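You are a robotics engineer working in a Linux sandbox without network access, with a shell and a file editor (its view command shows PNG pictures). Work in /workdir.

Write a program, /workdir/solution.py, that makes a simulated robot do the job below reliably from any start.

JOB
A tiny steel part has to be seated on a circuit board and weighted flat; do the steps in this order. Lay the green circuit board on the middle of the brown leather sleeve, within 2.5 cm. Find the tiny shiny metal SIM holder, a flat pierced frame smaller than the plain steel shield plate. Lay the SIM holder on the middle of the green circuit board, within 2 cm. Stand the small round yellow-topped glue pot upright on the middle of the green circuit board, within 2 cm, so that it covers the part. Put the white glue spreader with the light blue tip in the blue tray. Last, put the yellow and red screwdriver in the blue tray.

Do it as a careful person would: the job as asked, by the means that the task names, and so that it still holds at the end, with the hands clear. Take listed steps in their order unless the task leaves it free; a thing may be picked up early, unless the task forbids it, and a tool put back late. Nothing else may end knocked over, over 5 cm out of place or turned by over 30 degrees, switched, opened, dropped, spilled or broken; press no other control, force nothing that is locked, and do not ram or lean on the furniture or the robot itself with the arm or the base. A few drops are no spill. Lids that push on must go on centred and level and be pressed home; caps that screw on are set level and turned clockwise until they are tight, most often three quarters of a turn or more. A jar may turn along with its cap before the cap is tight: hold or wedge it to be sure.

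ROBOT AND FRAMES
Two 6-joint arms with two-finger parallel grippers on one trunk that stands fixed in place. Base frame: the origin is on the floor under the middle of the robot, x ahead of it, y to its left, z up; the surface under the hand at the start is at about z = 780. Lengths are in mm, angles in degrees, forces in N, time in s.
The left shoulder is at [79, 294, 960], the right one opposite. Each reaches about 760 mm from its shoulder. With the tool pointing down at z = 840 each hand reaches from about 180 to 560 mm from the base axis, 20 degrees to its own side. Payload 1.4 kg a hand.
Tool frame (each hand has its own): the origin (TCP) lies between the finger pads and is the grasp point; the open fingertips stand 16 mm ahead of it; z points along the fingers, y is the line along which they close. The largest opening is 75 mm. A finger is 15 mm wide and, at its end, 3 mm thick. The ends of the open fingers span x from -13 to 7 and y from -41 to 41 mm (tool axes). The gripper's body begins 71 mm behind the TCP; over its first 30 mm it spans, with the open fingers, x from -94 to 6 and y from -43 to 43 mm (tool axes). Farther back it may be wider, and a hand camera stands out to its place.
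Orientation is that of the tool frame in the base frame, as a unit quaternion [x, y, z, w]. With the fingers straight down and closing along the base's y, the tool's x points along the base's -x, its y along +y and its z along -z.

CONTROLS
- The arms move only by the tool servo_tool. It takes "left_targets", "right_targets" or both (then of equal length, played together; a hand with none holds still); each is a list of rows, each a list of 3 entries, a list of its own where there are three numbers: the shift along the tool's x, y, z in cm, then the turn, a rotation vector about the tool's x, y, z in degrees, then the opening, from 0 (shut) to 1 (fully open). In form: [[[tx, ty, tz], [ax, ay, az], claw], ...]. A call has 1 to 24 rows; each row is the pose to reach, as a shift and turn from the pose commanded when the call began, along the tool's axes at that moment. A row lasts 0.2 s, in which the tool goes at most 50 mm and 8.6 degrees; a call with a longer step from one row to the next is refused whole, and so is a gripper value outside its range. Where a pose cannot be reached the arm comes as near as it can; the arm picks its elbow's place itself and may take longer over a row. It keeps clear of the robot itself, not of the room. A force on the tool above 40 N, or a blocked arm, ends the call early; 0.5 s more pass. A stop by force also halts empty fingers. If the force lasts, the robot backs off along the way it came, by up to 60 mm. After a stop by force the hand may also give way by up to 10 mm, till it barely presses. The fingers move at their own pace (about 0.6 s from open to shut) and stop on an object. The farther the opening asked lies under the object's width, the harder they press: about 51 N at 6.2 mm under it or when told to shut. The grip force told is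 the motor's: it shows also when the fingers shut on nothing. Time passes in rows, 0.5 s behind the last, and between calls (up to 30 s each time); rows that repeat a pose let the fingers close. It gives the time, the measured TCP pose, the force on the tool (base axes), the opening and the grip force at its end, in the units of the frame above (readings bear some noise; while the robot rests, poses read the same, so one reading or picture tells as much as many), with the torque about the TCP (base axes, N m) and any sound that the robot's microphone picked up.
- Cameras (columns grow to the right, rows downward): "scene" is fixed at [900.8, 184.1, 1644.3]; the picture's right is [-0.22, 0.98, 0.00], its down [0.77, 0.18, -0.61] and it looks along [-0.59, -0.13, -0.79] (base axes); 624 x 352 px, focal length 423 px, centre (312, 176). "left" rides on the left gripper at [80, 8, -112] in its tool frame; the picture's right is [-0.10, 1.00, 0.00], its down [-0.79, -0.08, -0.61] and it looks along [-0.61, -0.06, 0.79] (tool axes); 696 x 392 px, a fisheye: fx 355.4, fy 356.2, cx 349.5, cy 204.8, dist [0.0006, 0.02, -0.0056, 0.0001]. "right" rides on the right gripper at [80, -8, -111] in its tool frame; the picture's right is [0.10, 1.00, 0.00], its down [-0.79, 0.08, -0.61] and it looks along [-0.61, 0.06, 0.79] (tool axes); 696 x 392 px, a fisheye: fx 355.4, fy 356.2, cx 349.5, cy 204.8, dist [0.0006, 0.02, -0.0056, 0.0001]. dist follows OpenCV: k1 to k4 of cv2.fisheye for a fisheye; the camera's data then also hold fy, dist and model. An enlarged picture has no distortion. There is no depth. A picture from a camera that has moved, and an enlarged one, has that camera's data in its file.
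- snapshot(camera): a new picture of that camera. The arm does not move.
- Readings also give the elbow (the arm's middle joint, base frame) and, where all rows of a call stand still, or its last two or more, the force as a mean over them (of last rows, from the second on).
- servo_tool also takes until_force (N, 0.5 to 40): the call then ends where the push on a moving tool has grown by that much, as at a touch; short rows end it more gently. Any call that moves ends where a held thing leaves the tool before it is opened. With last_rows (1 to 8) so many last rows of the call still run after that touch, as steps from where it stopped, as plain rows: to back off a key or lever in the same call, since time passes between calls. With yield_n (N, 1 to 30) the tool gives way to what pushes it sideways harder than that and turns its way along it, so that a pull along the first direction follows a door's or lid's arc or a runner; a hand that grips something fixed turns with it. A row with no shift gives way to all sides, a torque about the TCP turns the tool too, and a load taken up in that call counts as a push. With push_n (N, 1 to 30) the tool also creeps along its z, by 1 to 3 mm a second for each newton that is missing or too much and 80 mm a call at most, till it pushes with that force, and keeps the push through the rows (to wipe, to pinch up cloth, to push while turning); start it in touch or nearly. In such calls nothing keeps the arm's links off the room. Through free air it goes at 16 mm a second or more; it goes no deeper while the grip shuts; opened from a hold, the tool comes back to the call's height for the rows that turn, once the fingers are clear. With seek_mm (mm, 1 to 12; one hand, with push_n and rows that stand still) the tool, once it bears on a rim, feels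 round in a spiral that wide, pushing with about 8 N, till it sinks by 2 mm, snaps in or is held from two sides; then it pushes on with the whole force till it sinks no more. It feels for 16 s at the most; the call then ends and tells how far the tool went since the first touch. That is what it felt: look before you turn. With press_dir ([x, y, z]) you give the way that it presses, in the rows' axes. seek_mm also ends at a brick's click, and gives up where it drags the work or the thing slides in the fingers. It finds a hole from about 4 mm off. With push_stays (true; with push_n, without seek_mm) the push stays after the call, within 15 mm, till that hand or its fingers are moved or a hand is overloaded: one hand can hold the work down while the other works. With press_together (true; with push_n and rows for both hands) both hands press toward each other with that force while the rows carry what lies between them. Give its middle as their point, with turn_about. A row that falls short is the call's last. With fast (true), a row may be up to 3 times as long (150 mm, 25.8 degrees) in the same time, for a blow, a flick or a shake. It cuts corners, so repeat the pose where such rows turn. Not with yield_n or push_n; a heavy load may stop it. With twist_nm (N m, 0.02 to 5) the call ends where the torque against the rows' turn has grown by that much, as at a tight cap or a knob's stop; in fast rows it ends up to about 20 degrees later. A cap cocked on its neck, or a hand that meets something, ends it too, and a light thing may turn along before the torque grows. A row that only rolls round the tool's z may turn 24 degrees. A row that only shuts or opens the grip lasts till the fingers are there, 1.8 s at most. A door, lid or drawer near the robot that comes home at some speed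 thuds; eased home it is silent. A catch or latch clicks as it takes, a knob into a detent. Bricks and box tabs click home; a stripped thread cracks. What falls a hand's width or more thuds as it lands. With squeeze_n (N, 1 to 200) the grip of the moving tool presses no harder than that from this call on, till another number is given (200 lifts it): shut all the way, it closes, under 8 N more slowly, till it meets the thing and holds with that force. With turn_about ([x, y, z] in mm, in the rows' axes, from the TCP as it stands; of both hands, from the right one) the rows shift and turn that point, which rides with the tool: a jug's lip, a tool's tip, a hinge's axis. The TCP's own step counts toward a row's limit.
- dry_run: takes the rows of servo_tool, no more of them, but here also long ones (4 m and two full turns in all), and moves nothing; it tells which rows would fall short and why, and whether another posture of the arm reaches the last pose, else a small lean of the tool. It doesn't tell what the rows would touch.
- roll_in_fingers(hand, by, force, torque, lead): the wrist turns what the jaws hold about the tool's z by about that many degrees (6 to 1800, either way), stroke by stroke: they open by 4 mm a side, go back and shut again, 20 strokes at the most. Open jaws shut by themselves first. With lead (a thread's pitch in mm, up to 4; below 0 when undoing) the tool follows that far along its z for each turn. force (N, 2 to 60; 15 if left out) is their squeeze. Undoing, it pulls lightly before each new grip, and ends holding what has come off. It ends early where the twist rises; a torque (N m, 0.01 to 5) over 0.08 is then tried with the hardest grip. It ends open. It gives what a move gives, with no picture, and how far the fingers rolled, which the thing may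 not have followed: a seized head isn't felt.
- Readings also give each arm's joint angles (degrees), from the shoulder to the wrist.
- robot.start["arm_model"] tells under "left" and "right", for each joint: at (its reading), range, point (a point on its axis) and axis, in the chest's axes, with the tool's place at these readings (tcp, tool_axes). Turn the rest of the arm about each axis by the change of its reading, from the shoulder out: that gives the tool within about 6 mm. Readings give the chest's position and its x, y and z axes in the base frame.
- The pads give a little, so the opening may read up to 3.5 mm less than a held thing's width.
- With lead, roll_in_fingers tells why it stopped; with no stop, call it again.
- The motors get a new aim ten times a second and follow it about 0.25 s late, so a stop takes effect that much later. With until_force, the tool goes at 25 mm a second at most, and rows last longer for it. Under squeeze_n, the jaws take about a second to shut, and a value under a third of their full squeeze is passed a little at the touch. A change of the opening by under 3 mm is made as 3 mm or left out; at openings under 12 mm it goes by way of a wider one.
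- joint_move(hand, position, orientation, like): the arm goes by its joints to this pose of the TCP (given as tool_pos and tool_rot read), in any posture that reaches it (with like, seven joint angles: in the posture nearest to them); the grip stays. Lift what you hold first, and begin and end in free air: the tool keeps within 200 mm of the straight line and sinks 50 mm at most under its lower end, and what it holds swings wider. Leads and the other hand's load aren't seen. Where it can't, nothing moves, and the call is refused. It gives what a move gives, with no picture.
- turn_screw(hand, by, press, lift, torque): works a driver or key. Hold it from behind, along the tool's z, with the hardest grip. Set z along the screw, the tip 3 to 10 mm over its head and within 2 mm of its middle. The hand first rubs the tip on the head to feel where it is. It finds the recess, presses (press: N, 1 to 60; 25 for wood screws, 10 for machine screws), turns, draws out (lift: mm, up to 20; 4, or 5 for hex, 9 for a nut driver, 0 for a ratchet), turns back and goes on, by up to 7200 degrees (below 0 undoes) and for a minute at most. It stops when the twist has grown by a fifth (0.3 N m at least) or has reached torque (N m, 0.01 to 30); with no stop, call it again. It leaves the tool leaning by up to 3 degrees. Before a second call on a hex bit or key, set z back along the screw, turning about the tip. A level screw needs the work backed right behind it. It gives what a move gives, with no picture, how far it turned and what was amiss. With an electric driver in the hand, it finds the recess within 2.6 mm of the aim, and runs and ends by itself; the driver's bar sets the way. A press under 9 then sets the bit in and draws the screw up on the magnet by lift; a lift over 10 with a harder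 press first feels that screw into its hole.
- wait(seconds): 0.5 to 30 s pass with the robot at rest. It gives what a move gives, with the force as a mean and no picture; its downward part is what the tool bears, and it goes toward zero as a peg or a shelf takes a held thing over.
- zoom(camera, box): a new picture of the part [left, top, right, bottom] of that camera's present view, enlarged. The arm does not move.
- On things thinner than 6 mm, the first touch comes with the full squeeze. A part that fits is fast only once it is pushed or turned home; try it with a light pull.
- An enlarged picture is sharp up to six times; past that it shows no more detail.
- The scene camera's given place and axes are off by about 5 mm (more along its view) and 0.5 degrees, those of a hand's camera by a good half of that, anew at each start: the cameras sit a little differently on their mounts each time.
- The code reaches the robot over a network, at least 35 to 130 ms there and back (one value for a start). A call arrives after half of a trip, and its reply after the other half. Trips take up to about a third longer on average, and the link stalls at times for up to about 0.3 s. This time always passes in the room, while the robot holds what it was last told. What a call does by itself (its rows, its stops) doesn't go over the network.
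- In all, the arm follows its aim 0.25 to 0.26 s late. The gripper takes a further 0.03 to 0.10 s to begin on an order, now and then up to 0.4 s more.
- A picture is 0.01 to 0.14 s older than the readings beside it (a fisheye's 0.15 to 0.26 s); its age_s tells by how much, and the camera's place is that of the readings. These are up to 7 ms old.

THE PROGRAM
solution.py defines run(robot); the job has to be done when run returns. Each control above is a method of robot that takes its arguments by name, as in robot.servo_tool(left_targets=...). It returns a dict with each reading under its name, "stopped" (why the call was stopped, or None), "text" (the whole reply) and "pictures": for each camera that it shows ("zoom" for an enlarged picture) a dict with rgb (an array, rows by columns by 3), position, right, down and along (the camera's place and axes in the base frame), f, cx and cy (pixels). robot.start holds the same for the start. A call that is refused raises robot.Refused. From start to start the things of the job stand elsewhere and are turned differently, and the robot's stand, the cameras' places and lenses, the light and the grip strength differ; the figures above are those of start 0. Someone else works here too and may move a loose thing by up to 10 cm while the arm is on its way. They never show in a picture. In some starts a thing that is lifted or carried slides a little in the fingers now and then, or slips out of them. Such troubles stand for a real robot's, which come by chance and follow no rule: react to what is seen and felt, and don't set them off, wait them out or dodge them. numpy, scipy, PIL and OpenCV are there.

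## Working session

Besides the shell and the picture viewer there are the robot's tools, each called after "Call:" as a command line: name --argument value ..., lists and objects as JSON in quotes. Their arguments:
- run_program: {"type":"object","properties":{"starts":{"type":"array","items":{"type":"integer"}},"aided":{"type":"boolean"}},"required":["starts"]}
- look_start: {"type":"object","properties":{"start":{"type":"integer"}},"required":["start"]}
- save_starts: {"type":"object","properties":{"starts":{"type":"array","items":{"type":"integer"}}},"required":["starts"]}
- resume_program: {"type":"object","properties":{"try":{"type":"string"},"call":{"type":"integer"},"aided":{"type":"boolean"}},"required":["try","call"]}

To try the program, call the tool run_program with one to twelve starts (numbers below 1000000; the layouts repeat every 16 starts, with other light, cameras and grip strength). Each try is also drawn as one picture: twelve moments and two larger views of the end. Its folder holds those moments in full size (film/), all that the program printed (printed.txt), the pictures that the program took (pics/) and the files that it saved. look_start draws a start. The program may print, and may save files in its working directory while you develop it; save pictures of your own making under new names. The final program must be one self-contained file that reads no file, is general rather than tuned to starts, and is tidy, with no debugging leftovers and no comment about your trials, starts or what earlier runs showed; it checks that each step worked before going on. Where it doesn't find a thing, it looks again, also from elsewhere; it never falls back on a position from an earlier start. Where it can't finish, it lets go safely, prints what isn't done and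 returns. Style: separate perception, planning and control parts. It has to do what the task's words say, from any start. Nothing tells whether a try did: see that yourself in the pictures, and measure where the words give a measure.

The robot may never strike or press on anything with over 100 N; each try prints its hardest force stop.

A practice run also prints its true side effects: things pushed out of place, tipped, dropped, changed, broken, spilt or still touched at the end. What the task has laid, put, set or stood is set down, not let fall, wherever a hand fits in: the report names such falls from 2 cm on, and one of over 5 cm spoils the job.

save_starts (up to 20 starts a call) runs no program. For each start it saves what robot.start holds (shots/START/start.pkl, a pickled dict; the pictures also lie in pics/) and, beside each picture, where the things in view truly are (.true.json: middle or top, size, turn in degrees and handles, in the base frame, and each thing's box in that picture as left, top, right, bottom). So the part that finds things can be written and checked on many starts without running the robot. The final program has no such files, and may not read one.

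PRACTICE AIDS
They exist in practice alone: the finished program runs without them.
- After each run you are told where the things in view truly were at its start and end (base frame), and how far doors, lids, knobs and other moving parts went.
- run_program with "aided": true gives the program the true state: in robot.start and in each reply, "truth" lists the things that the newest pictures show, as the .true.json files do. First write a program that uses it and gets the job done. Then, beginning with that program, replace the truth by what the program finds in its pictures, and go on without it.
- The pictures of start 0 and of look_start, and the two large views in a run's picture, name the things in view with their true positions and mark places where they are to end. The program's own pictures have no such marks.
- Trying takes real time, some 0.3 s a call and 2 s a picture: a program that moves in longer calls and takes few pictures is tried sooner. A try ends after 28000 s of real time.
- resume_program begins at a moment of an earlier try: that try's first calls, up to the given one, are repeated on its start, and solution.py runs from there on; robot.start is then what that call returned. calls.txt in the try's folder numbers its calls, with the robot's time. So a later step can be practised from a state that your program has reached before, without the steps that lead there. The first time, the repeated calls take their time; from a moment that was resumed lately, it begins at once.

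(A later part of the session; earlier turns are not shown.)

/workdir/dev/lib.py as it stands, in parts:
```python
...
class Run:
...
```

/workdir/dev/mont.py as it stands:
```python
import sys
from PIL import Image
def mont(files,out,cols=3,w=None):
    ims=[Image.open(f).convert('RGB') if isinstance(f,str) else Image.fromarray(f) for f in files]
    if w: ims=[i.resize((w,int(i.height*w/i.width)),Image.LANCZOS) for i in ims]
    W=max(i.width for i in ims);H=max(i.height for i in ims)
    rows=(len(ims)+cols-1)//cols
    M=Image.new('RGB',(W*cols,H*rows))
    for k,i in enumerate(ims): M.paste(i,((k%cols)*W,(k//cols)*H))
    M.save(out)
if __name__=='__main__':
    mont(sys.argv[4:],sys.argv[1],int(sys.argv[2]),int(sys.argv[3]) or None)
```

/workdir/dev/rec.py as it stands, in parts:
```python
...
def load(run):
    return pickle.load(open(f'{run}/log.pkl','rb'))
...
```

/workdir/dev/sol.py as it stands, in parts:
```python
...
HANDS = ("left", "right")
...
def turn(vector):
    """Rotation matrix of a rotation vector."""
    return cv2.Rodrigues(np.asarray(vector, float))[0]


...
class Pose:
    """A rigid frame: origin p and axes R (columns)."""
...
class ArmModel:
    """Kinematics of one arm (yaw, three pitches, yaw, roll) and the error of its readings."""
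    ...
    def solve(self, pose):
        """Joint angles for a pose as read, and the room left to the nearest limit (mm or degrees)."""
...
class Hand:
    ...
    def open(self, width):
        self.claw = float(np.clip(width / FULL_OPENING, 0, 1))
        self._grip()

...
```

```bash
cd /workdir; python3 dev/lib.py 018_start75 2 696 380 385 395 448; sed -n '/done 3/,$p' runs/018_start75/trace.txt | grep -E "see|hunt|!!|plan" | cut -c1-160 | sed -n '14,50p'
```

```text
448 430s/922 pick !! Setback('the glue spreader is not where it was')
485 463s/978 see r16 spread [323.8 -32.  789. ] y107 s0.84 T[318 -37 786] y108 t0 d[ 1.7 -0.2  0. ]
485 463s/978 hunt spread [323.8 -32.  789. ] y107 s0.84 T[318 -37 786] y108 t0
485 463s/979 plan right cost 17 relay False tilt 0 spin 0 w11 place [ 475.1 -252.3  792. ]
489 469s/987 see r16 spread [322.3 -32.3 789. ] y108 s0.83 T[318 -37 786] y108 t0 d[-1.5 -0.4  0. ]
489 469s/988 plan right cost -5 relay False tilt 0 spin 0 w11 place [ 475.1 -252.3  792. ]
495 480s/1001 see r16 spread [322.1 -31.8 789. ] y108 s0.81 T[318 -37 786] y108 t0 d[-0.2  0.6  0. ]
506 492s/1016 see r16 None spread
506 492s/1017 see r115 None spread
506 492s/1017 pick !! Setback('the glue spreader is not where it was')
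543 525s/1072 see r16 spread [323.4 -32.1 789. ] y106 s0.85 T[318 -37 786] y108 t0 d[ 1.3 -0.4  0. ]
543 525s/1072 hunt spread [323.4 -32.1 789. ] y106 s0.85 T[318 -37 786] y108 t0
543 525s/1073 plan right cost 17 relay False tilt 0 spin 0 w11 place [ 475.1 -252.3  792. ]
548 532s/1083 see r16 spread [322.3 -32.3 789. ] y108 s0.84 T[318 -37 786] y108 t0 d[-1.1 -0.2  0. ]
548 532s/1084 plan right cost -5 relay False tilt 0 spin 0 w11 place [ 475.1 -252.3  792. ]
553 542s/1097 see r16 spread [322.1 -31.6 789. ] y108 s0.81 T[318 -37 786] y108 t0 d[-0.2  0.8  0. ]
564 553s/1113 see r16 None spread
564 553s/1113 see r115 None spread
564 553s/1113 pick !! Setback('the glue spreader is not where it was')
601 586s/1172 see r16 spread [323.6 -32.1 789. ] y107 s0.85 T[318 -37 786] y108 t0 d[ 1.5 -0.5  0. ]
601 586s/1172 hunt spread [323.6 -32.1 789. ] y107 s0.85 T[318 -37 786] y108 t0
601 586s/1173 plan right cost 17 relay False tilt 0 spin 0 w11 place [ 475.1 -252.3  792. ]
605 592s/1181 see r16 spread [322.3 -32.3 789. ] y108 s0.81 T[318 -37 786] y108 t0 d[-1.3 -0.2  0. ]
605 592s/1182 plan right cost -5 relay False tilt 0 spin 0 w11 place [ 475.1 -252.3  792. ]
611 603s/1195 see r16 spread [322.1 -31.6 789. ] y108 s0.82 T[318 -37 786] y108 t0 d[-0.2  0.8  0. ]
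622 614s/1211 see r16 None spread
622 614s/1212 see r115 None spread
622 614s/1212 pick !! Setback('the glue spreader is not where it was')
659 647s/1270 see r16 spread [323.6 -32.1 789. ] y107 s0.85 T[318 -37 786] y108 t0 d[ 1.5 -0.6  0. ]
659 647s/1270 hunt spread [323.6 -32.1 789. ] y107 s0.85 T[318 -37 786] y108 t0
659 647s/1271 plan right cost 17 relay False tilt 0 spin 0 w11 place [ 475.1 -252.3  792. ]
663 653s/1281 see r16 spread [322.5 -32.3 789. ] y108 s0.82 T[318 -37 786] y108 t0 d[-1.1 -0.2  0. ]
663 653s/1281 plan right cost -5 relay False tilt 0 spin 0 w11 place [ 475.1 -252.3  792. ]
669 664s/1295 see r16 spread [322.1 -31.8 789. ] y108 s0.80 T[318 -37 786] y108 t0 d[-0.4  0.6  0. ]
680 675s/1312 see r16 None spread
680 675s/1312 see r115 None spread
680 675s/1312 pick !! Setback('the glue spreader is not where it was')
```

View /tmp/a.png

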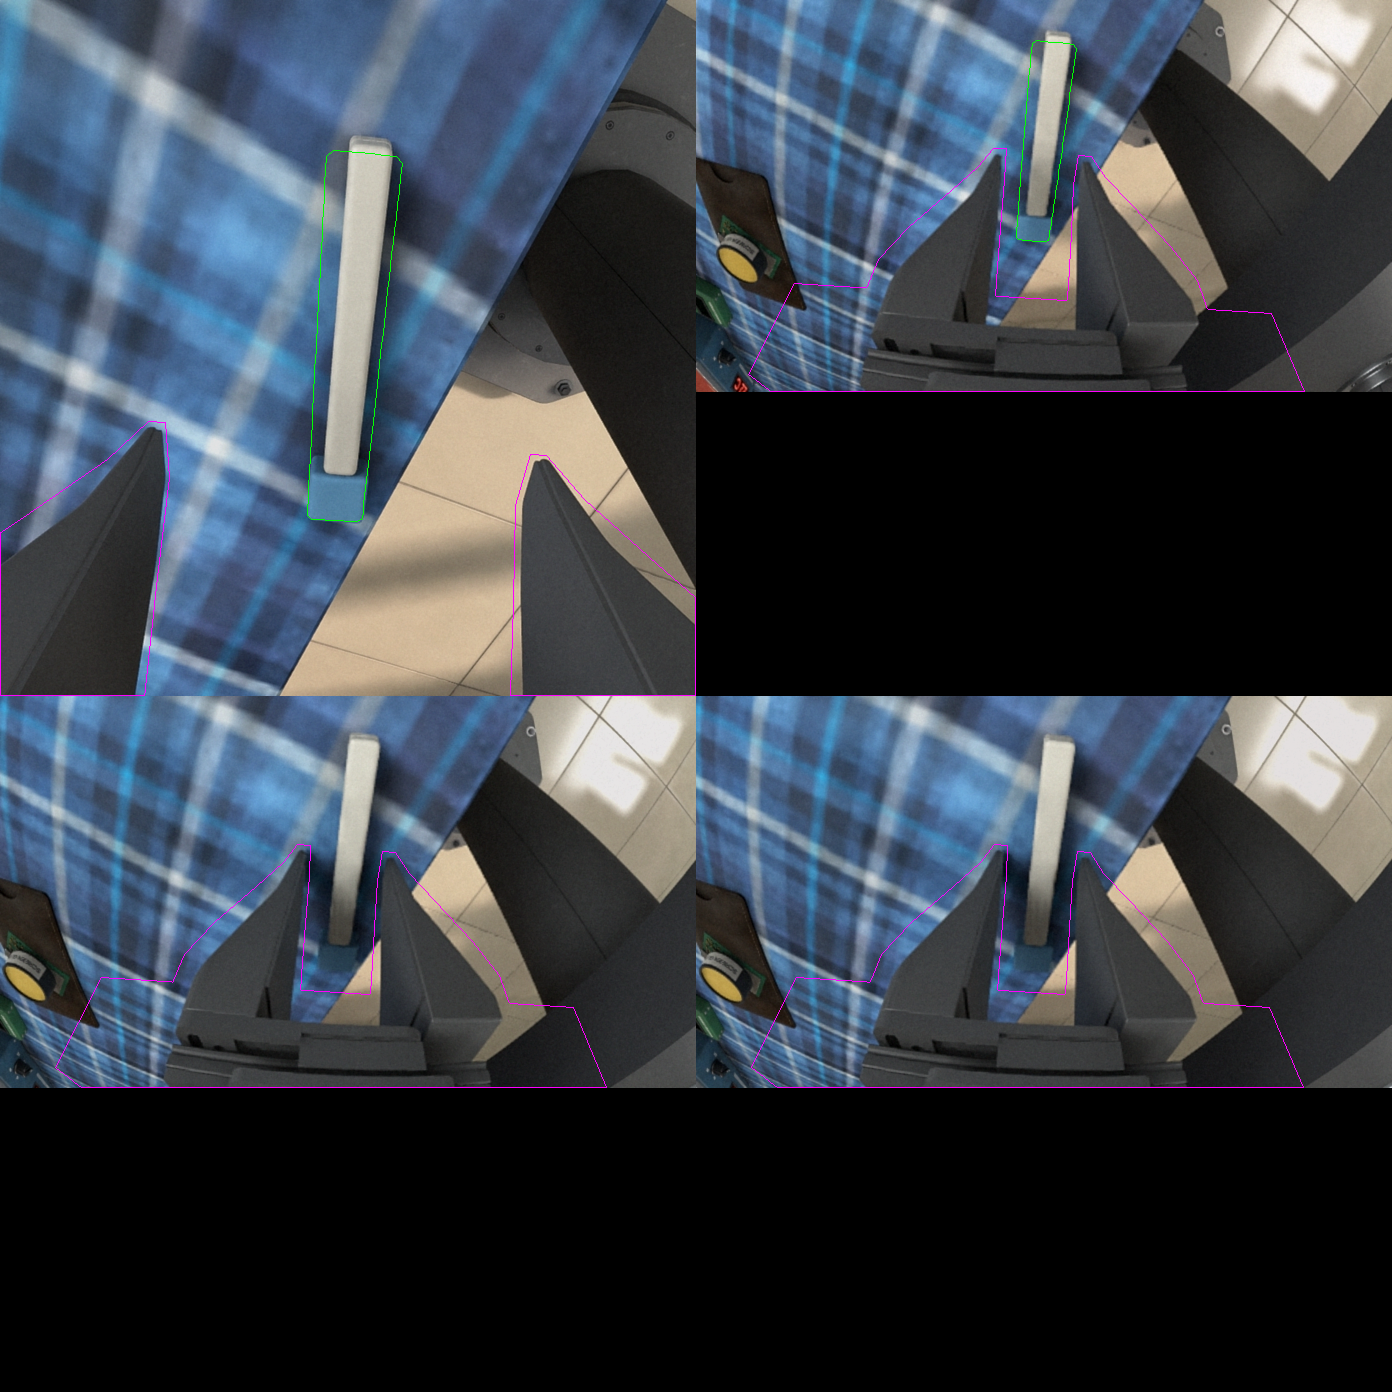

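```bash
cd /workdir; sed -n '/done 4/,$p' runs/018_start65/trace.txt | cut -c1-170 | head -26; echo; python3 - <<'EOF'
import sys; sys.path.insert(0,'dev')
from lib import *
r=Run('018_start72');last=None
for n,k,a,rep in r.calls:
    for t in rep.get('truth',[]):
        if t['name']=='parts tray' and 'centre' in t:
            c=np.array(t['centre'])
            if last is None or np.linalg.norm(c-last)>0.6: print(n,k,c);last=c
EOF
sed -n '/done 3/,$p' runs/018_start72/trace.txt | grep -vE "look|see|confirm"| cut -c1-170 | head -40
```

```text
353 317s/760 review ======== done 4
354 327s/769 travel 1 p[556.2 -69.1 899.8] lag[ 1.  -2.   4.8] F[1 1 1] w74.9 f0.1
357 328s/774 look right True d[-14.2  -5.1  -3.8] E[1.8 2.2 2.9]
357 328s/775 see r110 screwd [689.1   7.8 800.5] y-72 s0.86 T[688   7 808] y-75 t0 d[13.5 11.6  0. ]
358 328s/779 see r10 screwd [677.4   1.2 807.9] y-74 s0.90 T[688   7 808] y-75 t0 d[-1.1 -0.9  0. ]
358 328s/779 triangulate screwd [678.3   1.7 807.2] y-74 s0.90 T[688   7 808] y-75 t0
358 328s/782 plan right cost 90 relay False tilt 45 spin 45 w21 place [ 462.2 -299.2  793.5]
359 338s/793 travel 1 p[665.3 -51.3 879.9] lag[ 0.2  3.  12.4] F[2 1 2] w74.9 f0.0
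361 340s/796 look right True d[-9.2 -3.1 -6.5] E[ 2.  -1.4  2.3]
361 340s/796 see r16 screwd [678.5   1.7 807.2] y-73 s0.93 T[688   7 808] y-75 t0 d[0.2 0.  0. ]
361 340s/800 plan right cost 68 relay False tilt 45 spin 45 w21 place [ 462.2 -299.2  793.5]
366 353s/818 settle 3 err[-0.2 -0.2 -1.3] [-0.2 -0.   0. ] lag[0.1 1.7 6.2]
368 354s/821 look right True d[-9.3 -3.8 -7.1] E[ 1.7 -1.2  2.6]
368 354s/821 see r16 screwd [678.8   1.7 807.3] y-75 s0.92 T[688   7 808] y-75 t0 d[0.4 0.  0. ]
371 359s/827 settle 3 err[ 1.  -0.8  0.2] [-0.1 -0.1 -0.1] lag[ 2.1 -1.2  6.9]
373 361s/830 settle 2 err[0.4 0.1 1.3] [-0.1 -0.1 -0.1] lag[ 1.5 -1.3  7.8]
375 362s/833 look right True d[-7.3 -8.3 -8.9] E[ 1.6 -1.6  2.3]
375 362s/834 see r16 screwd [678.6   1.9 807.5] y-77 s0.90 T[688   7 808] y-75 t0 d[0.  0.2 0. ]
379 367s/841 withdraw 4 p[680.8 -53.8 821.1] lag[ -0.8  -1.9 -10.5] F[12  4 -2] w36.4 f0.1
381 368s/844 look right True d[-8.  -8.6 -9.3] E[ 1.4 -1.3  2.7]
381 368s/844 see r16 screwd [678.8   1.9 807.5] y-76 s0.90 T[688   7 808] y-75 t0 d[0.2 0.  0. ]
382 370s/847 settle 1 err[-0.7 -0.9  1.7] [ 0.  -0.1  0.9] lag[-1.7 -2.2 -9.2]
388 377s/864 settle 6 err[-0.4 -0.1 -2.8] [-0.1  0.   0. ] lag[ 1.5 -2.2 -2.2]
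390 378s/870 look right True d[-9.  -6.2 -7.1] E[ 1.7 -1.5  2.9]
390 378s/870 see r16 screwd [686.5   7.5 807.6] y-75 s0.82 T[698  10 808] y-77 t45 d[7.9 5.6 0. ]
393 382s/879 withdraw 3 p[674.5 -48.  816.5] lag[  0.1  -2.1 -11.1] F[11  4 -2] w36.4 f0.1

1 joint_move [ 420. -270.  800.]
323 servo_tool [ 418. -269.  800.]
410 servo_tool [ 414. -269.  800.]
270 239s/596 review ======== done 3
270 239s/597 plan right cost 27 relay False tilt 8 spin 0 w11 place [ 367.9 -217.7  792. ]
271 249s/608 travel 1 p[440.5  17.1 856.5] lag[-0.9 -1.7 -4.3] F[-3 -2  0] w75.0 f0.0
275 252s/615 plan right cost 5 relay False tilt 8 spin 0 w11 place [ 367.9 -217.7  792. ]
277 257s/621 settle 1 err[ 0.  -1.7 -0.2] [-0.7  0.9  0.3] lag[-1.  -1.5 -6.9]
280 260s/627 settle 1 err[ 0.  -0.8 -0.3] [ 0.1 -0.2  0.1] lag[-1.1 -2.  -7.6]
289 269s/641 lower 9 err[-0.2 -0.1 -0.8] [ 0.1 -0.1 -0.1] p[446.5  22.7 796. ] lag[ 2.1  1.6 11.3] F[-2 -2  3] w32.7 f0.3
291 270s/644 touch 0.2
293 275s/653 shut 2 p[446.9  22.6 796.8] lag[ 2.   1.6 11.3] F[-1 -1  2] w9.1 f31.8
300 282s/669 withdraw 7 p[446.9  22.1 818.2] lag[-1.7 -2.9 -9.2] F[ 1  0 -1] w9.1 f31.9
301 286s/680 travel 1 p[403.6 -63.6 856.1] lag[-1.   0.1 -5.7] F[ 0  0 -1] w9.1 f32.3
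304 291s/692 travel 1 p[ 366.2 -219.6  859.2] lag[-1.7  1.2 -2.7] F[ 3  2 -1] w9.1 f32.6
307 294s/701 travel 1 p[ 368.1 -220.1  833. ] lag[0.2 0.7 3.2] F[0 1 1] w9.1 f32.4
308 295s/703 settle 1 err[0.2 0.6 1.6] [0.3 0.1 0.1] lag[0.3 1.3 3.5]
309 296s/707 settle 1 err[ 0.8 -0.1  1.2] [ 0.  -0.3  0.3] lag[1.  1.2 3.6]
321 308s/738 lower 9 err[ 0.8  0.3 -2.2] [-0.  -0.   0.1] p[ 368.5 -219.8  797.6] lag[ 3.7  0.6 12.3] F[-2  0  8] w9.1 f31.7
328 316s/754 withdraw 5 p[ 370.9 -218.4  847.2] lag[-3.2 -1.2 -6. ] F[ 0 -1 -2] w23.1 f0.1
332 323s/765 travel 1 p[ 224.9 -417.9  976.9] lag[ 1.4 -0.7 -0.3] F[ 0  3 -1] w75.0 f0.1
358 324s/779 survey tray 0.49 sleeve 0.89 board 0.79 holder -1.00 pot 0.88 spread 0.84 screwd 0.97
358 324s/779 review ======== done 4
359 333s/787 travel 1 p[575.8 -59.6 888.7] lag[-1.3  1.6 -6.3] F[ 0 -1  0] w75.0 f0.0
364 336s/797 triangulate screwd [690.5   7.  808.6] y-78 s0.88 T[688   7 808] y-75 t0
364 336s/801 plan right cost 105 relay False tilt 45 spin 45 w21 place [ 477.6 -291.2  793.5]
365 346s/811 travel 1 p[672.4 -43.3 876.2] lag[-0.5  4.3  7.2] F[3 2 2] w75.0 f0.2
367 347s/818 plan right cost 76 relay False tilt 40 spin 40 w21 place [ 477.6 -291.2  793.5]
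369 357s/831 settle 1 err[-1.5 -1.4  4.2] [-0.6 -0.5 -0.6] lag[-2.   1.   5.6]
373 362s/839 settle 2 err[0.3 0.3 0.1] [ 0.3  0.  -0.1] lag[1.2 2.  8.6]
379 368s/848 settle 6 err[-1.2 -1.  -5.5] [-0.1  0.4  0. ] lag[ -2.9  -0.8 -14.9]
383 373s/859 shut 2 p[694.9 -43.4 811.4] lag[ -2.1  -0.5 -12.9] F[8 4 0] w20.1 f42.3
388 378s/872 withdraw 5 p[695.1 -42.6 835.8] lag[ -4.7  -1.4 -19.7] F[ 3  1 -3] w20.1 f42.6
390 386s/888 travel 2 p[475.5 -78.2 855.5] lag[ 0.  -0.9 -6.8] F[6 4 0] w20.1 f42.5
393 390s/898 travel 1 p[ 475.3 -238.3  856.4] lag[-1.8  1.7 -6. ] F[ 5  1 -2] w20.1 f42.2
396 394s/908 travel 1 p[ 478.8 -238.5  834.9] lag[1.6 1.4 4.6] F[0 0 2] w20.0 f42.3
397 395s/910 settle 1 err[0.  0.1 0.4] [ 0.3 -0.3 -0.1] lag[1.5 1.4 3.8]
398 396s/912 settle 1 err[0.4 0.3 1.8] [ 0.1 -0.1  0. ] lag[2.  1.7 4.5]
408 405s/935 lower 7 err[1.  0.5 0.6] [-0.5 -0.3  0.1] p[ 478.2 -239.4  800.9] lag[ 5.3  3.2 12. ] F[6 2 6] w20.0 f42.6
415 414s/948 withdraw 5 p[ 479.8 -240.1  849.5] lag[-2.1 -0.7 -8.4] F[ 0  0 -2] w34.0 f0.1
418 420s/957 travel 1 p[ 222.5 -420.4  979.3] lag[ 1.  -1.5 -0.5] F[ 3 -2  1] w75.0 f0.0
444 421s/969 survey tray 0.43 sleeve 0.89 board 0.79 holder -1.00 pot 0.88 spread 0.86 screwd 0.92
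444 421s/969 review ======== done 5
```

```bash
cd /workdir; sed -n '/done 4/,$p' runs/018_start65/trace.txt | cut -c1-170 | sed -n '27,62p' | grep -v confirm; python3 dev/lib.py 018_start65 2 600 368 375 381 390
```

```text
395 383s/883 look right True d[-9.  -6.6 -7.6] E[ 1.9 -1.4  2.7]
395 383s/884 see r16 screwd [683.6   8.8 811.3] y-82 s0.81 T[699  11 808] y-88 t45 d[1.7 0.9 0. ]
397 386s/887 settle 2 err[-1.1 -0.8  0.1] [-0.   0.3  0.4] lag[ -2.5  -2.  -12.1]
400 390s/894 settle 3 err[-0.7  0.2 -1.2] [-0.   0.4 -0.3] lag[ 0.9 -0.6  7. ]
402 391s/896 look right True d[-9.2 -6.1 -5.9] E[ 1.5 -1.5  2.4]
402 391s/896 see r16 screwd [685.7  12.2 812.1] y-79 s0.85 T[699  12 808] y-78 t45 d[3.2 3.4 0. ]
407 398s/908 withdraw 5 p[677.  -41.  832.6] lag[ 0.2 -1.4 -9.4] F[ 8  2 -1] w36.4 f0.0
409 399s/910 look right True d[-8.4 -8.7 -9. ] E[ 1.4 -1.5  2.2]
409 399s/911 see r16 screwd [686.9  11.5 813.3] y-91 s0.86 T[701  13 808] y-89 t45 d[ 2.6 -0.9  0. ]
413 404s/917 settle 4 err[0.3 0.5 3. ] [ 0.1 -0.2 -0.1] lag[-1.5 -1.7 -4.8]
416 407s/923 settle 3 err[1.  0.8 1.5] [ 0.2 -0.4  0.1] lag[ 2.5  1.7 10.4]
418 408s/927 look right True d[-8.7 -4.3 -6.8] E[ 1.7 -2.   2. ]
418 408s/927 see r16 screwd [685.6  15.1 814.7] y-89 s0.84 T[701  13 808] y-89 t45 d[0.2 3.4 0. ]
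419 411s/934 shut 1 p[681.7 -32.  827.1] lag[ 4.3  2.7 13.4] F[-1  0  2] w0.0 f13.6
419 411s/934 pick !! Setback('the screwdriver is not held: the fingers are 0 mm apart')
426 420s/946 withdraw 5 p[657.7 -33.  846. ] lag[ -0.9  -1.1 -10.9] F[10  4 -1] w30.1 f0.1
426 420s/946 let_go --------
428 426s/953 travel 2 p[ 212.  -426.   974.4] lag[ 0.6 -1.7  1.2] F[ 3 -1  1] w74.7 f0.0
453 427s/966 survey tray 0.59 sleeve 0.91 board 0.75 holder -1.00 pot 0.91 spread 0.89 screwd 0.84
453 427s/966 review ======== done 4
454 437s/975 travel 1 p[573.2  73.7 898.9] lag[0.5 0.7 3.9] F[2 1 1] w75.1 f0.1
456 438s/977 look left True d[-10.6   0.   -0.9] E[-1.   0.3  0.8]
456 438s/978 see r110 screwd [716.1   0.4 800.5] y-92 s0.89 T[714  13 808] y-91 t90 d[16.3 -2.9  0. ]
457 438s/981 see r10 screwd [704.7   8.4 809.2] y-92 s0.90 T[714  13 808] y-91 t90 d[2.5 0.8 0. ]
457 438s/981 triangulate screwd [702.8   9.4 810.4] y-92 s0.90 T[714  13 808] y-91 t90
457 438s/986 plan right cost 124 relay False tilt 45 spin 45 w21 place [ 462.3 -299.   793.5]
458 449s/995 travel 1 p[213.  421.4 979. ] lag[ 3.5  1.4 -0.1] F[5 2 2] w75.1 f0.2
461 456s/1002 travel 2 p[673.6 -38.1 881.9] lag[ 0.5  1.7 11.3] F[ 0 -1  2] w74.7 f0.0
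463 458s/1004 look right True d[-8.3 -6.6 -6.6] E[ 1.4 -1.9  2. ]
463 458s/1005 see r16 screwd [702.1   8.6 810.4] y-90 s0.90 T[714  13 808] y-91 t90 d[-0.7 -0.7  0. ]
463 458s/1008 plan right cost 100 relay False tilt 45 spin 45 w21 place [ 462.3 -299.   793.5]
467 468s/1020 settle 2 err[ 0.   0.2 -1.6] [-0.2  0.3 -0.1] lag[-0.1  0.4  7.3]
469 470s/1022 look right True d[-9.6 -4.  -6.4] E[ 1.4 -1.8  1.9]
```

View /tmp/a.png

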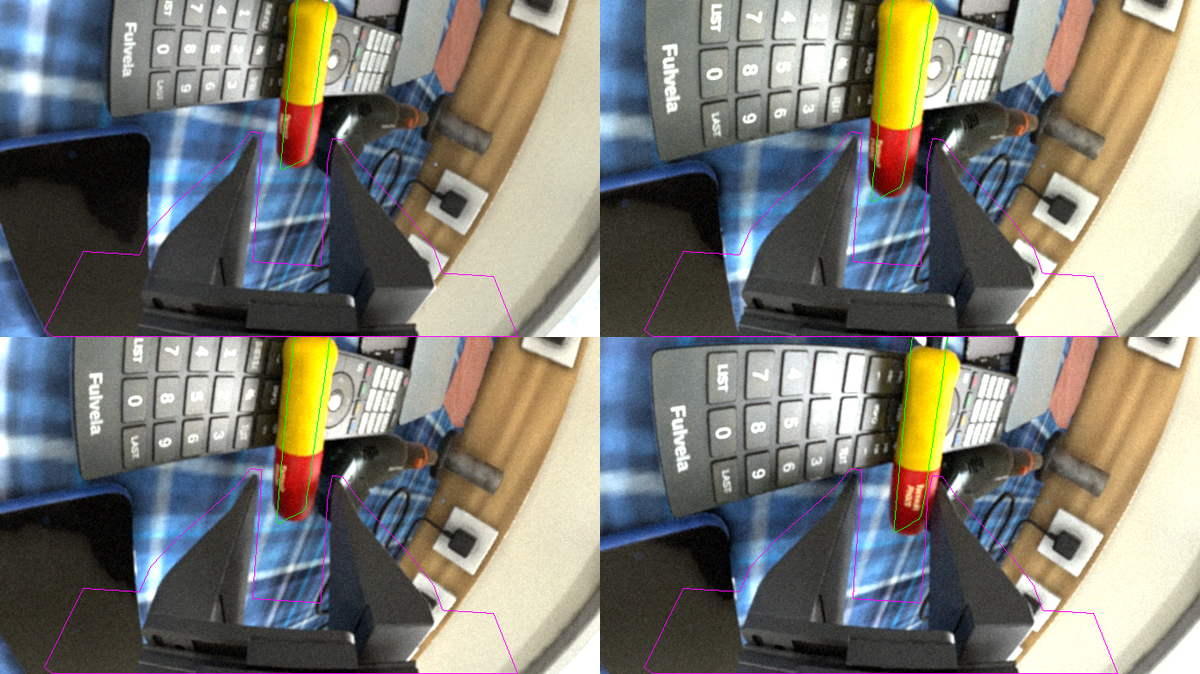

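```bash
cd /workdir; python3 - <<'EOF'
import sys; sys.path.insert(0,'dev')
from lib import *
r=Run('018_start65')
for n,k,a,rep in r.calls:
    if 366<=n<=420 and 'right_tool_pos' in rep:
        t=[ (np.array(t['centre']).astype(int).tolist(),t['yaw'],t.get('tilt')) for t in rep.get('truth',[]) if 'screwdriver' in t['name'] and 'centre' in t]
        rows=a.get('right_targets')
        print(n,k[:5],np.array(rep['right_tool_pos']),np.array(rep['right_contact_force']).round().astype(int), rows and np.array(rows[-1][0])*10, t[:1])
EOF
```

```text
366 servo [675.6 -51.1 839.8] [-8 -3  2] [-0.4  2.9 -0.8] [([688, 7, 808], -75.0, 0)]
367 wait [675.7 -51.1 839.8] [-7 -2  0] None [([688, 7, 808], -75.0, 0)]
369 servo [688.5 -47.  828. ] [-10  -3   1] [ 0.5  0.5 18.6] [([688, 7, 808], -75.0, 0)]
370 servo [691.1 -47.2 826. ] [-8 -3  0] [ 0.7 -0.1  2.5] [([688, 7, 808], -75.0, 0)]
371 servo [691.1 -46.5 826.1] [-5 -3  1] [ 1.6 -0.3 -0.3] [([688, 7, 808], -75.0, 0)]
372 servo [693.9 -44.6 820.5] [-12  -4   1] [ 0.8 -0.6  6.8] [([688, 7, 808], -75.0, 0)]
373 servo [696.  -44.1 821.6] [-8 -3  0] [-0.1  0.9  1.2] [([688, 7, 808], -75.0, 0)]
374 wait [696.  -44.1 821.7] [-9 -3  1] None [([688, 7, 808], -75.0, 0)]
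376 servo [692.4 -45.5 815. ] [10  3  0] [ 0.2  0.1 -4.4] [([688, 7, 808], -75.0, 0)]
377 servo [691.9 -45.2 815.2] [ 8  2 -2] [ 0.3  6.1 -5.9] [([688, 7, 808], -75.0, 0)]
378 servo [690.8 -45.4 822.1] [ 6  2 -2] [-0.   6.2 -5.5] [([688, 7, 808], -75.0, 0)]
379 servo [688.1 -45.5 830. ] [12  4 -2] [ 0.2  3.  -6.6] [([688, 7, 808], -75.0, 0)]
380 wait [687.9 -45.4 829.7] [ 8  3 -2] None [([688, 7, 808], -75.0, 0)]
382 servo [687.  -41.6 830. ] [ 8  3 -1] [ 4.1 -0.2  1.6] [([688, 7, 808], -75.0, 0)]
383 servo [696.3 -38.8 844. ] [-7 -2  2] [ 0.4 -0.9  8.8] [([696, 9, 808], -73.0, 45)]
384 servo [692.8 -39.5 820.5] [-5 -2  1] [  0.6 -16.1  11. ] [([697, 10, 808], -75.0, 45)]
385 servo [693.6 -39.7 820.4] [6 4 0] [-0.   1.6 -1.1] [([697, 10, 808], -75.0, 45)]
386 servo [693.5 -39.4 820.2] [4 1 0] [ 0.4  1.2 -1.6] [([697, 10, 808], -75.0, 45)]
387 servo [692.9 -39.6 819.7] [7 3 0] [ 0.1  1.4 -1.7] [([698, 10, 808], -77.0, 45)]
388 servo [692.7 -39.5 819.8] [ 1  1 -1] [ 0.1  2.1 -1.6] [([698, 10, 808], -77.0, 45)]
389 wait [692.7 -39.5 819.8] [ 1  0 -1] None [([698, 10, 808], -77.0, 45)]
391 servo [690.3 -40.1 820.2] [ 8  3 -1] [ 0.   0.1 -4.4] [([699, 11, 808], -82.0, 45)]
392 servo [688.8 -40.2 820.2] [ 9  1 -2] [-0.   1.2 -2.8] [([699, 11, 808], -84.0, 45)]
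393 servo [683.5 -41.8 823.6] [11  4 -2] [-0.3  2.1 -7.5] [([699, 11, 808], -88.0, 45)]
394 wait [683.4 -41.8 823.3] [ 8  2 -1] None [([699, 11, 808], -88.0, 45)]
396 servo [685.2 -35.3 829.3] [ 7  2 -1] [ 4.2  8.5 -1.3] [([699, 11, 808], -88.0, 45)]
397 servo [686.1 -36.5 831.1] [4 2 0] [-0.7  2.3  0.2] [([699, 11, 808], -88.0, 45)]
398 servo [695.5 -33.8 845. ] [-8 -3  2] [0.4 0.3 8.1] [([699, 11, 808], -80.0, 45)]
399 servo [694.  -34.8 828.9] [-4 -2  1] [ -0.2 -14.9   9.9] [([699, 12, 808], -78.0, 45)]
400 servo [692.1 -34.7 824.1] [-9 -4  0] [ 0.2 -3.   1.4] [([699, 12, 808], -78.0, 45)]
401 wait [692.2 -34.7 824.2] [-7 -4  2] None [([699, 12, 808], -78.0, 45)]
403 servo [689.7 -35.6 819.5] [5 1 0] [-0.1  0.1 -4.4] [([701, 13, 808], -84.0, 45)]
404 servo [688.2 -36.4 819.5] [ 8  3 -2] [ 0.2  4.2 -5.5] [([701, 13, 808], -88.0, 45)]
405 servo [687.1 -36.3 820.7] [ 2  1 -3] [ 0.6  5.2 -4.5] [([701, 13, 808], -88.0, 45)]
406 servo [686.4 -36.1 823. ] [ 2  1 -3] [ 0.4  5.1 -3.2] [([701, 13, 808], -89.0, 45)]
407 servo [686.2 -34.9 838.5] [ 8  2 -1] [ 0.   4.3 -7.2] [([701, 13, 808], -89.0, 45)]
408 wait [686.2 -34.8 838.5] [ 8  2 -1] None [([701, 13, 808], -89.0, 45)]
410 servo [681.7 -29.5 835.4] [ 7  3 -1] [ 5.4 -4.2 -0.1] [([701, 13, 808], -89.0, 45)]
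411 servo [680.  -30.7 833.7] [-2  0 -2] [-0.  -0.1  0.4] [([701, 13, 808], -89.0, 45)]
412 servo [682.4 -29.8 838.2] [ 0  1 -1] [1.  2.1 0.5] [([701, 13, 808], -89.0, 45)]
413 servo [682.2 -29.  838. ] [-3 -2  0] [ 0.3 -2.4  1.6] [([701, 13, 808], -89.0, 45)]
414 servo [689.  -27.5 843. ] [-7 -4  1] [-0.6 -2.4  8.8] [([701, 13, 808], -89.0, 45)]
415 servo [688.9 -28.7 831.9] [-4 -2  3] [-1.7 -9.9  7.4] [([701, 13, 808], -89.0, 45)]
416 servo [688.6 -28.7 830.9] [2 1 2] [-0.7 -2.5  0.7] [([701, 13, 808], -89.0, 45)]
417 wait [688.6 -28.7 830.8] [1 2 1] None [([701, 13, 808], -89.0, 45)]
419 servo [690.4 -27.7 833.9] [-1  0  2] [0. 0. 0.] [([714, 13, 808], -91.0, 90)]
420 servo [685.7 -29.6 828.6] [-3 -2  0] [-0.2  6.  -5.9] [([714, 13, 808], -91.0, 90)]
```

```bash
cd /workdir; cat > dev/backlash.py <<'EOF'
import sys; sys.path.insert(0,'/workdir/dev')
from lib import *
def series(tag,name):
    r=Run(tag)
    st=pickle.load(open(glob.glob('/workdir/shots/*/start.pkl')[0],'rb'))
    arm=ArmModel(st,name);cmd=None;out=[]
    for n,k,a,rep in r.calls:
        if name+'_tool_pos' not in rep: continue
        rd=Pose(rep[name+'_tool_pos'],Rotation.from_quat(rep[name+'_tool_rot']).as_matrix())
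        if k=='joint_move' and a['hand']==name: cmd=Pose(a['position'],Rotation.from_quat(a['orientation']).as_matrix())
        elif k=='servo_tool' and name+'_targets' in a and cmd is not None:
            row=a[name+'_targets'][-1];cmd=cmd@Pose(np.array(row[0])*10,turn(np.radians(row[1])))
            if rep['stopped']: cmd=rd
        else: continue
        out.append((n,np.degrees(arm.solve(cmd)[0]),np.degrees(arm.solve(rd)[0]),np.array(rep[name+'_joint angles'])[arm.JOINTS],rd.p,rep[name+'_contact_force']))
    return out
if __name__=='__main__':
    for tag in sys.argv[1:]:
        for name in HANDS:
            s=series(tag,name);c=np.array([x[1] for x in s]);q=np.array([x[2] for x in s]);z=np.array([x[4][2] for x in s])
            e=(c-q)[1:];d=np.diff(q,axis=0);line=''
            for j in range(6):
                up=e[(d[:,j]>0.25),j];dn=e[(d[:,j]<-0.25),j]
                line+=' | %5.2f(%.2f) %5.2f(%.2f)'%(np.median(up),up.std(),np.median(dn),dn.std()) if len(up) and len(dn) else ' | -'
            print(tag[-7:],name[0],line)
EOF
python3 dev/backlash.py 018_start60 018_start65 018_start72 018_start85 018_start91 016_start40 016_start42 016_start43
```

```text
start60 l  |  0.19(0.10) -0.28(0.14) |  0.55(0.54) -0.91(0.39) |  0.19(0.66) -0.27(0.69) |  0.12(0.30) -0.16(0.54) |  0.11(0.22) -0.31(0.19) |  0.24(0.14) -0.37(0.26)
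start60 r  |  0.19(0.16) -0.18(0.09) |  0.47(0.33) -0.99(0.74) |  0.29(0.67) -0.31(0.75) |  0.16(0.67) -0.22(0.56) |  0.30(0.40) -0.17(0.24) |  0.18(0.24) -0.26(0.12)
start65 l  |  0.12(0.08) -0.16(0.10) |  0.56(0.20) -0.79(0.23) |  0.18(0.24) -0.09(0.42) |  0.04(0.44) -0.12(0.47) |  0.06(0.11) -0.24(0.24) |  0.23(0.20) -0.22(0.16)
start65 r  |  0.15(0.10) -0.14(0.10) |  0.81(0.28) -1.06(0.49) |  0.26(0.38) -0.55(0.57) |  0.22(0.48) -0.25(0.48) |  0.18(0.18) -0.07(0.18) |  0.25(0.25) -0.27(0.12)
start72 l  |  0.15(0.09) -0.26(0.13) |  0.63(0.29) -0.83(0.43) |  0.22(0.32) -0.26(0.32) |  0.09(0.34) -0.13(0.48) |  0.05(0.15) -0.26(0.18) |  0.13(0.18) -0.31(0.25)
start72 r  |  0.13(0.13) -0.08(0.16) |  0.56(0.68) -0.94(0.56) |  0.23(0.40) -0.15(0.79) | -0.01(0.50) -0.29(0.43) |  0.33(0.19) -0.37(0.17) |  0.38(0.22) -0.33(0.22)
start85 l  |  0.18(0.10) -0.20(0.13) |  0.51(0.46) -0.71(0.65) |  0.22(0.50) -0.14(0.60) |  0.04(0.26) -0.19(0.43) |  0.38(0.14) -0.26(0.10) |  0.17(0.16) -0.17(0.22)
start85 r  |  0.17(0.05) -0.24(0.08) |  0.53(0.21) -0.75(0.39) |  0.28(0.31) -0.25(0.43) |  0.17(0.49) -0.38(0.31) |  0.10(0.33) -0.17(0.19) |  0.25(0.18) -0.15(0.06)
start91 l  |  0.26(0.13) -0.22(0.19) |  0.50(0.23) -0.84(0.51) |  0.17(0.44) -0.09(0.38) |  0.05(0.32) -0.16(0.36) |  0.23(0.21) -0.31(0.12) |  0.21(0.21) -0.19(0.21)
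start91 r  |  0.25(0.15) -0.16(0.13) |  0.57(0.27) -0.93(0.34) |  0.33(0.63) -0.43(0.65) |  0.29(0.61) -0.23(0.73) |  0.12(0.23) -0.26(0.23) |  0.22(0.23) -0.17(0.19)
start40 l  |  0.27(0.11) -0.28(0.25) |  0.61(0.31) -0.88(0.27) |  0.23(0.44) -0.23(0.45) |  0.07(0.38) -0.09(0.28) |  0.12(0.21) -0.29(0.13) |  0.20(0.19) -0.17(0.23)
start40 r  |  0.08(0.05) -0.15(0.09) |  0.75(0.28) -0.76(0.46) |  0.22(0.39) -0.41(0.66) |  0.17(1.18) -0.15(0.40) |  0.17(0.23) -0.45(0.15) |  0.24(0.36) -0.33(0.27)
start42 l  |  0.23(0.09) -0.07(0.17) |  0.58(0.20) -0.87(0.25) |  0.27(0.31) -0.19(0.38) |  0.10(0.31) -0.21(0.35) |  0.27(0.14) -0.18(0.19) |  0.37(0.18) -0.17(0.17)
start42 r  |  0.05(0.12) -0.13(0.13) |  0.48(0.26) -0.62(0.48) |  0.38(0.34) -0.27(0.57) |  0.16(0.41) -0.48(0.46) |  0.15(0.48) -0.06(0.10) |  0.28(0.13) -0.35(0.18)
start43 l  |  0.12(0.14) -0.29(0.27) |  0.52(0.39) -0.68(0.47) |  0.16(0.45) -0.24(0.54) |  0.16(0.41) -0.11(0.37) |  0.29(0.14) -0.33(0.22) |  0.20(0.10) -0.24(0.29)
start43 r  |  0.07(0.11) -0.20(0.15) |  0.77(0.47) -0.77(0.45) |  0.36(0.31) -0.36(0.43) |  0.14(0.45) -0.38(0.61) | -0.13(0.44) -0.09(0.77) |  0.17(0.16) -0.24(0.17)
```

```bash
cd /workdir; cat > /tmp/b.py <<'EOF'
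import sys; sys.path.insert(0,'/workdir/dev')
from backlash import *
rows=[]
tags=[os.path.basename(d) for d in sorted(glob.glob('/workdir/runs/01[678]_*'))]
for tag in tags:
    for name in HANDS:
        try: s=series(tag,name)
        except Exception as e: print(tag,e);continue
        for a,b in zip(s,s[1:]):
            if b[4][2]>812 and np.linalg.norm(b[4]-a[4])<40:
                reach=np.hypot(b[4][0]-60,abs(b[4][1]-(300 if name=='left' else -300)))
                rows.append((reach,*(b[1]-b[2]),*(b[2]-a[2]),*(b[3]-a[3])))
R=np.array(rows);print(len(R))
for lo,hi in((200,330),(330,400),(400,470),(470,560),(560,650),(650,760)):
    m=(R[:,0]>lo)&(R[:,0]<hi);line='%d-%d n%d'%(lo,hi,m.sum())
    for j in range(6):
        up=R[m&(R[:,13+j]>0.25),1+j];dn=R[m&(R[:,13+j]<-0.25),1+j]
        f=lambda x:'%5.2f %5.2f %5.2f'%tuple(np.percentile(x,(15,50,85))) if len(x)>3 else '-'
        if j<4: line+=' | %s / %s'%(f(up),f(dn))
    print(line)
EOF
python3 /tmp/b.py
```

```text
1815
200-330 n371 |  0.08  0.17  0.27 / -0.28 -0.16 -0.01 |  0.30  0.54  0.72 / -0.83 -0.61 -0.41 |  0.01  0.25  0.44 / -0.63 -0.38 -0.22 |  0.06  0.22  0.46 / -0.43 -0.20  0.03
330-400 n341 |  0.11  0.20  0.28 / -0.32 -0.20 -0.11 |  0.41  0.57  0.76 / -1.02 -0.87 -0.70 |  0.03  0.26  0.56 / -0.51 -0.32 -0.09 | -0.13  0.14  0.38 / -0.53 -0.24  0.01
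400-470 n451 |  0.11  0.19  0.31 / -0.30 -0.19 -0.12 |  0.37  0.60  0.82 / -1.14 -0.94 -0.68 | -0.18  0.19  0.54 / -0.68 -0.32 -0.02 | -0.14  0.12  0.38 / -0.58 -0.22  0.13
470-560 n198 |  0.15  0.24  0.32 / -0.31 -0.23 -0.12 |  0.17  0.57  0.90 / -1.42 -1.07 -0.75 | -0.62  0.00  0.64 / -0.93 -0.22  0.42 | -0.32  0.08  0.58 / -0.43 -0.01  0.45
560-650 n88 |  0.08  0.21  0.31 / -0.18 -0.14 -0.10 |  0.38  0.88  1.18 / -1.36 -1.08 -0.52 | -0.85 -0.21  0.59 / -0.85 -0.36  0.37 | -0.64  0.14  0.58 / -0.51 -0.05  0.40
650-760 n358 |  0.10  0.22  0.29 / -0.29 -0.24 -0.18 |  0.59  0.84  1.07 / -1.53 -1.24 -0.90 | -0.36  0.22  0.82 / -1.05 -0.45  0.13 | -0.52  0.24  1.04 / -0.65 -0.22  0.33
```

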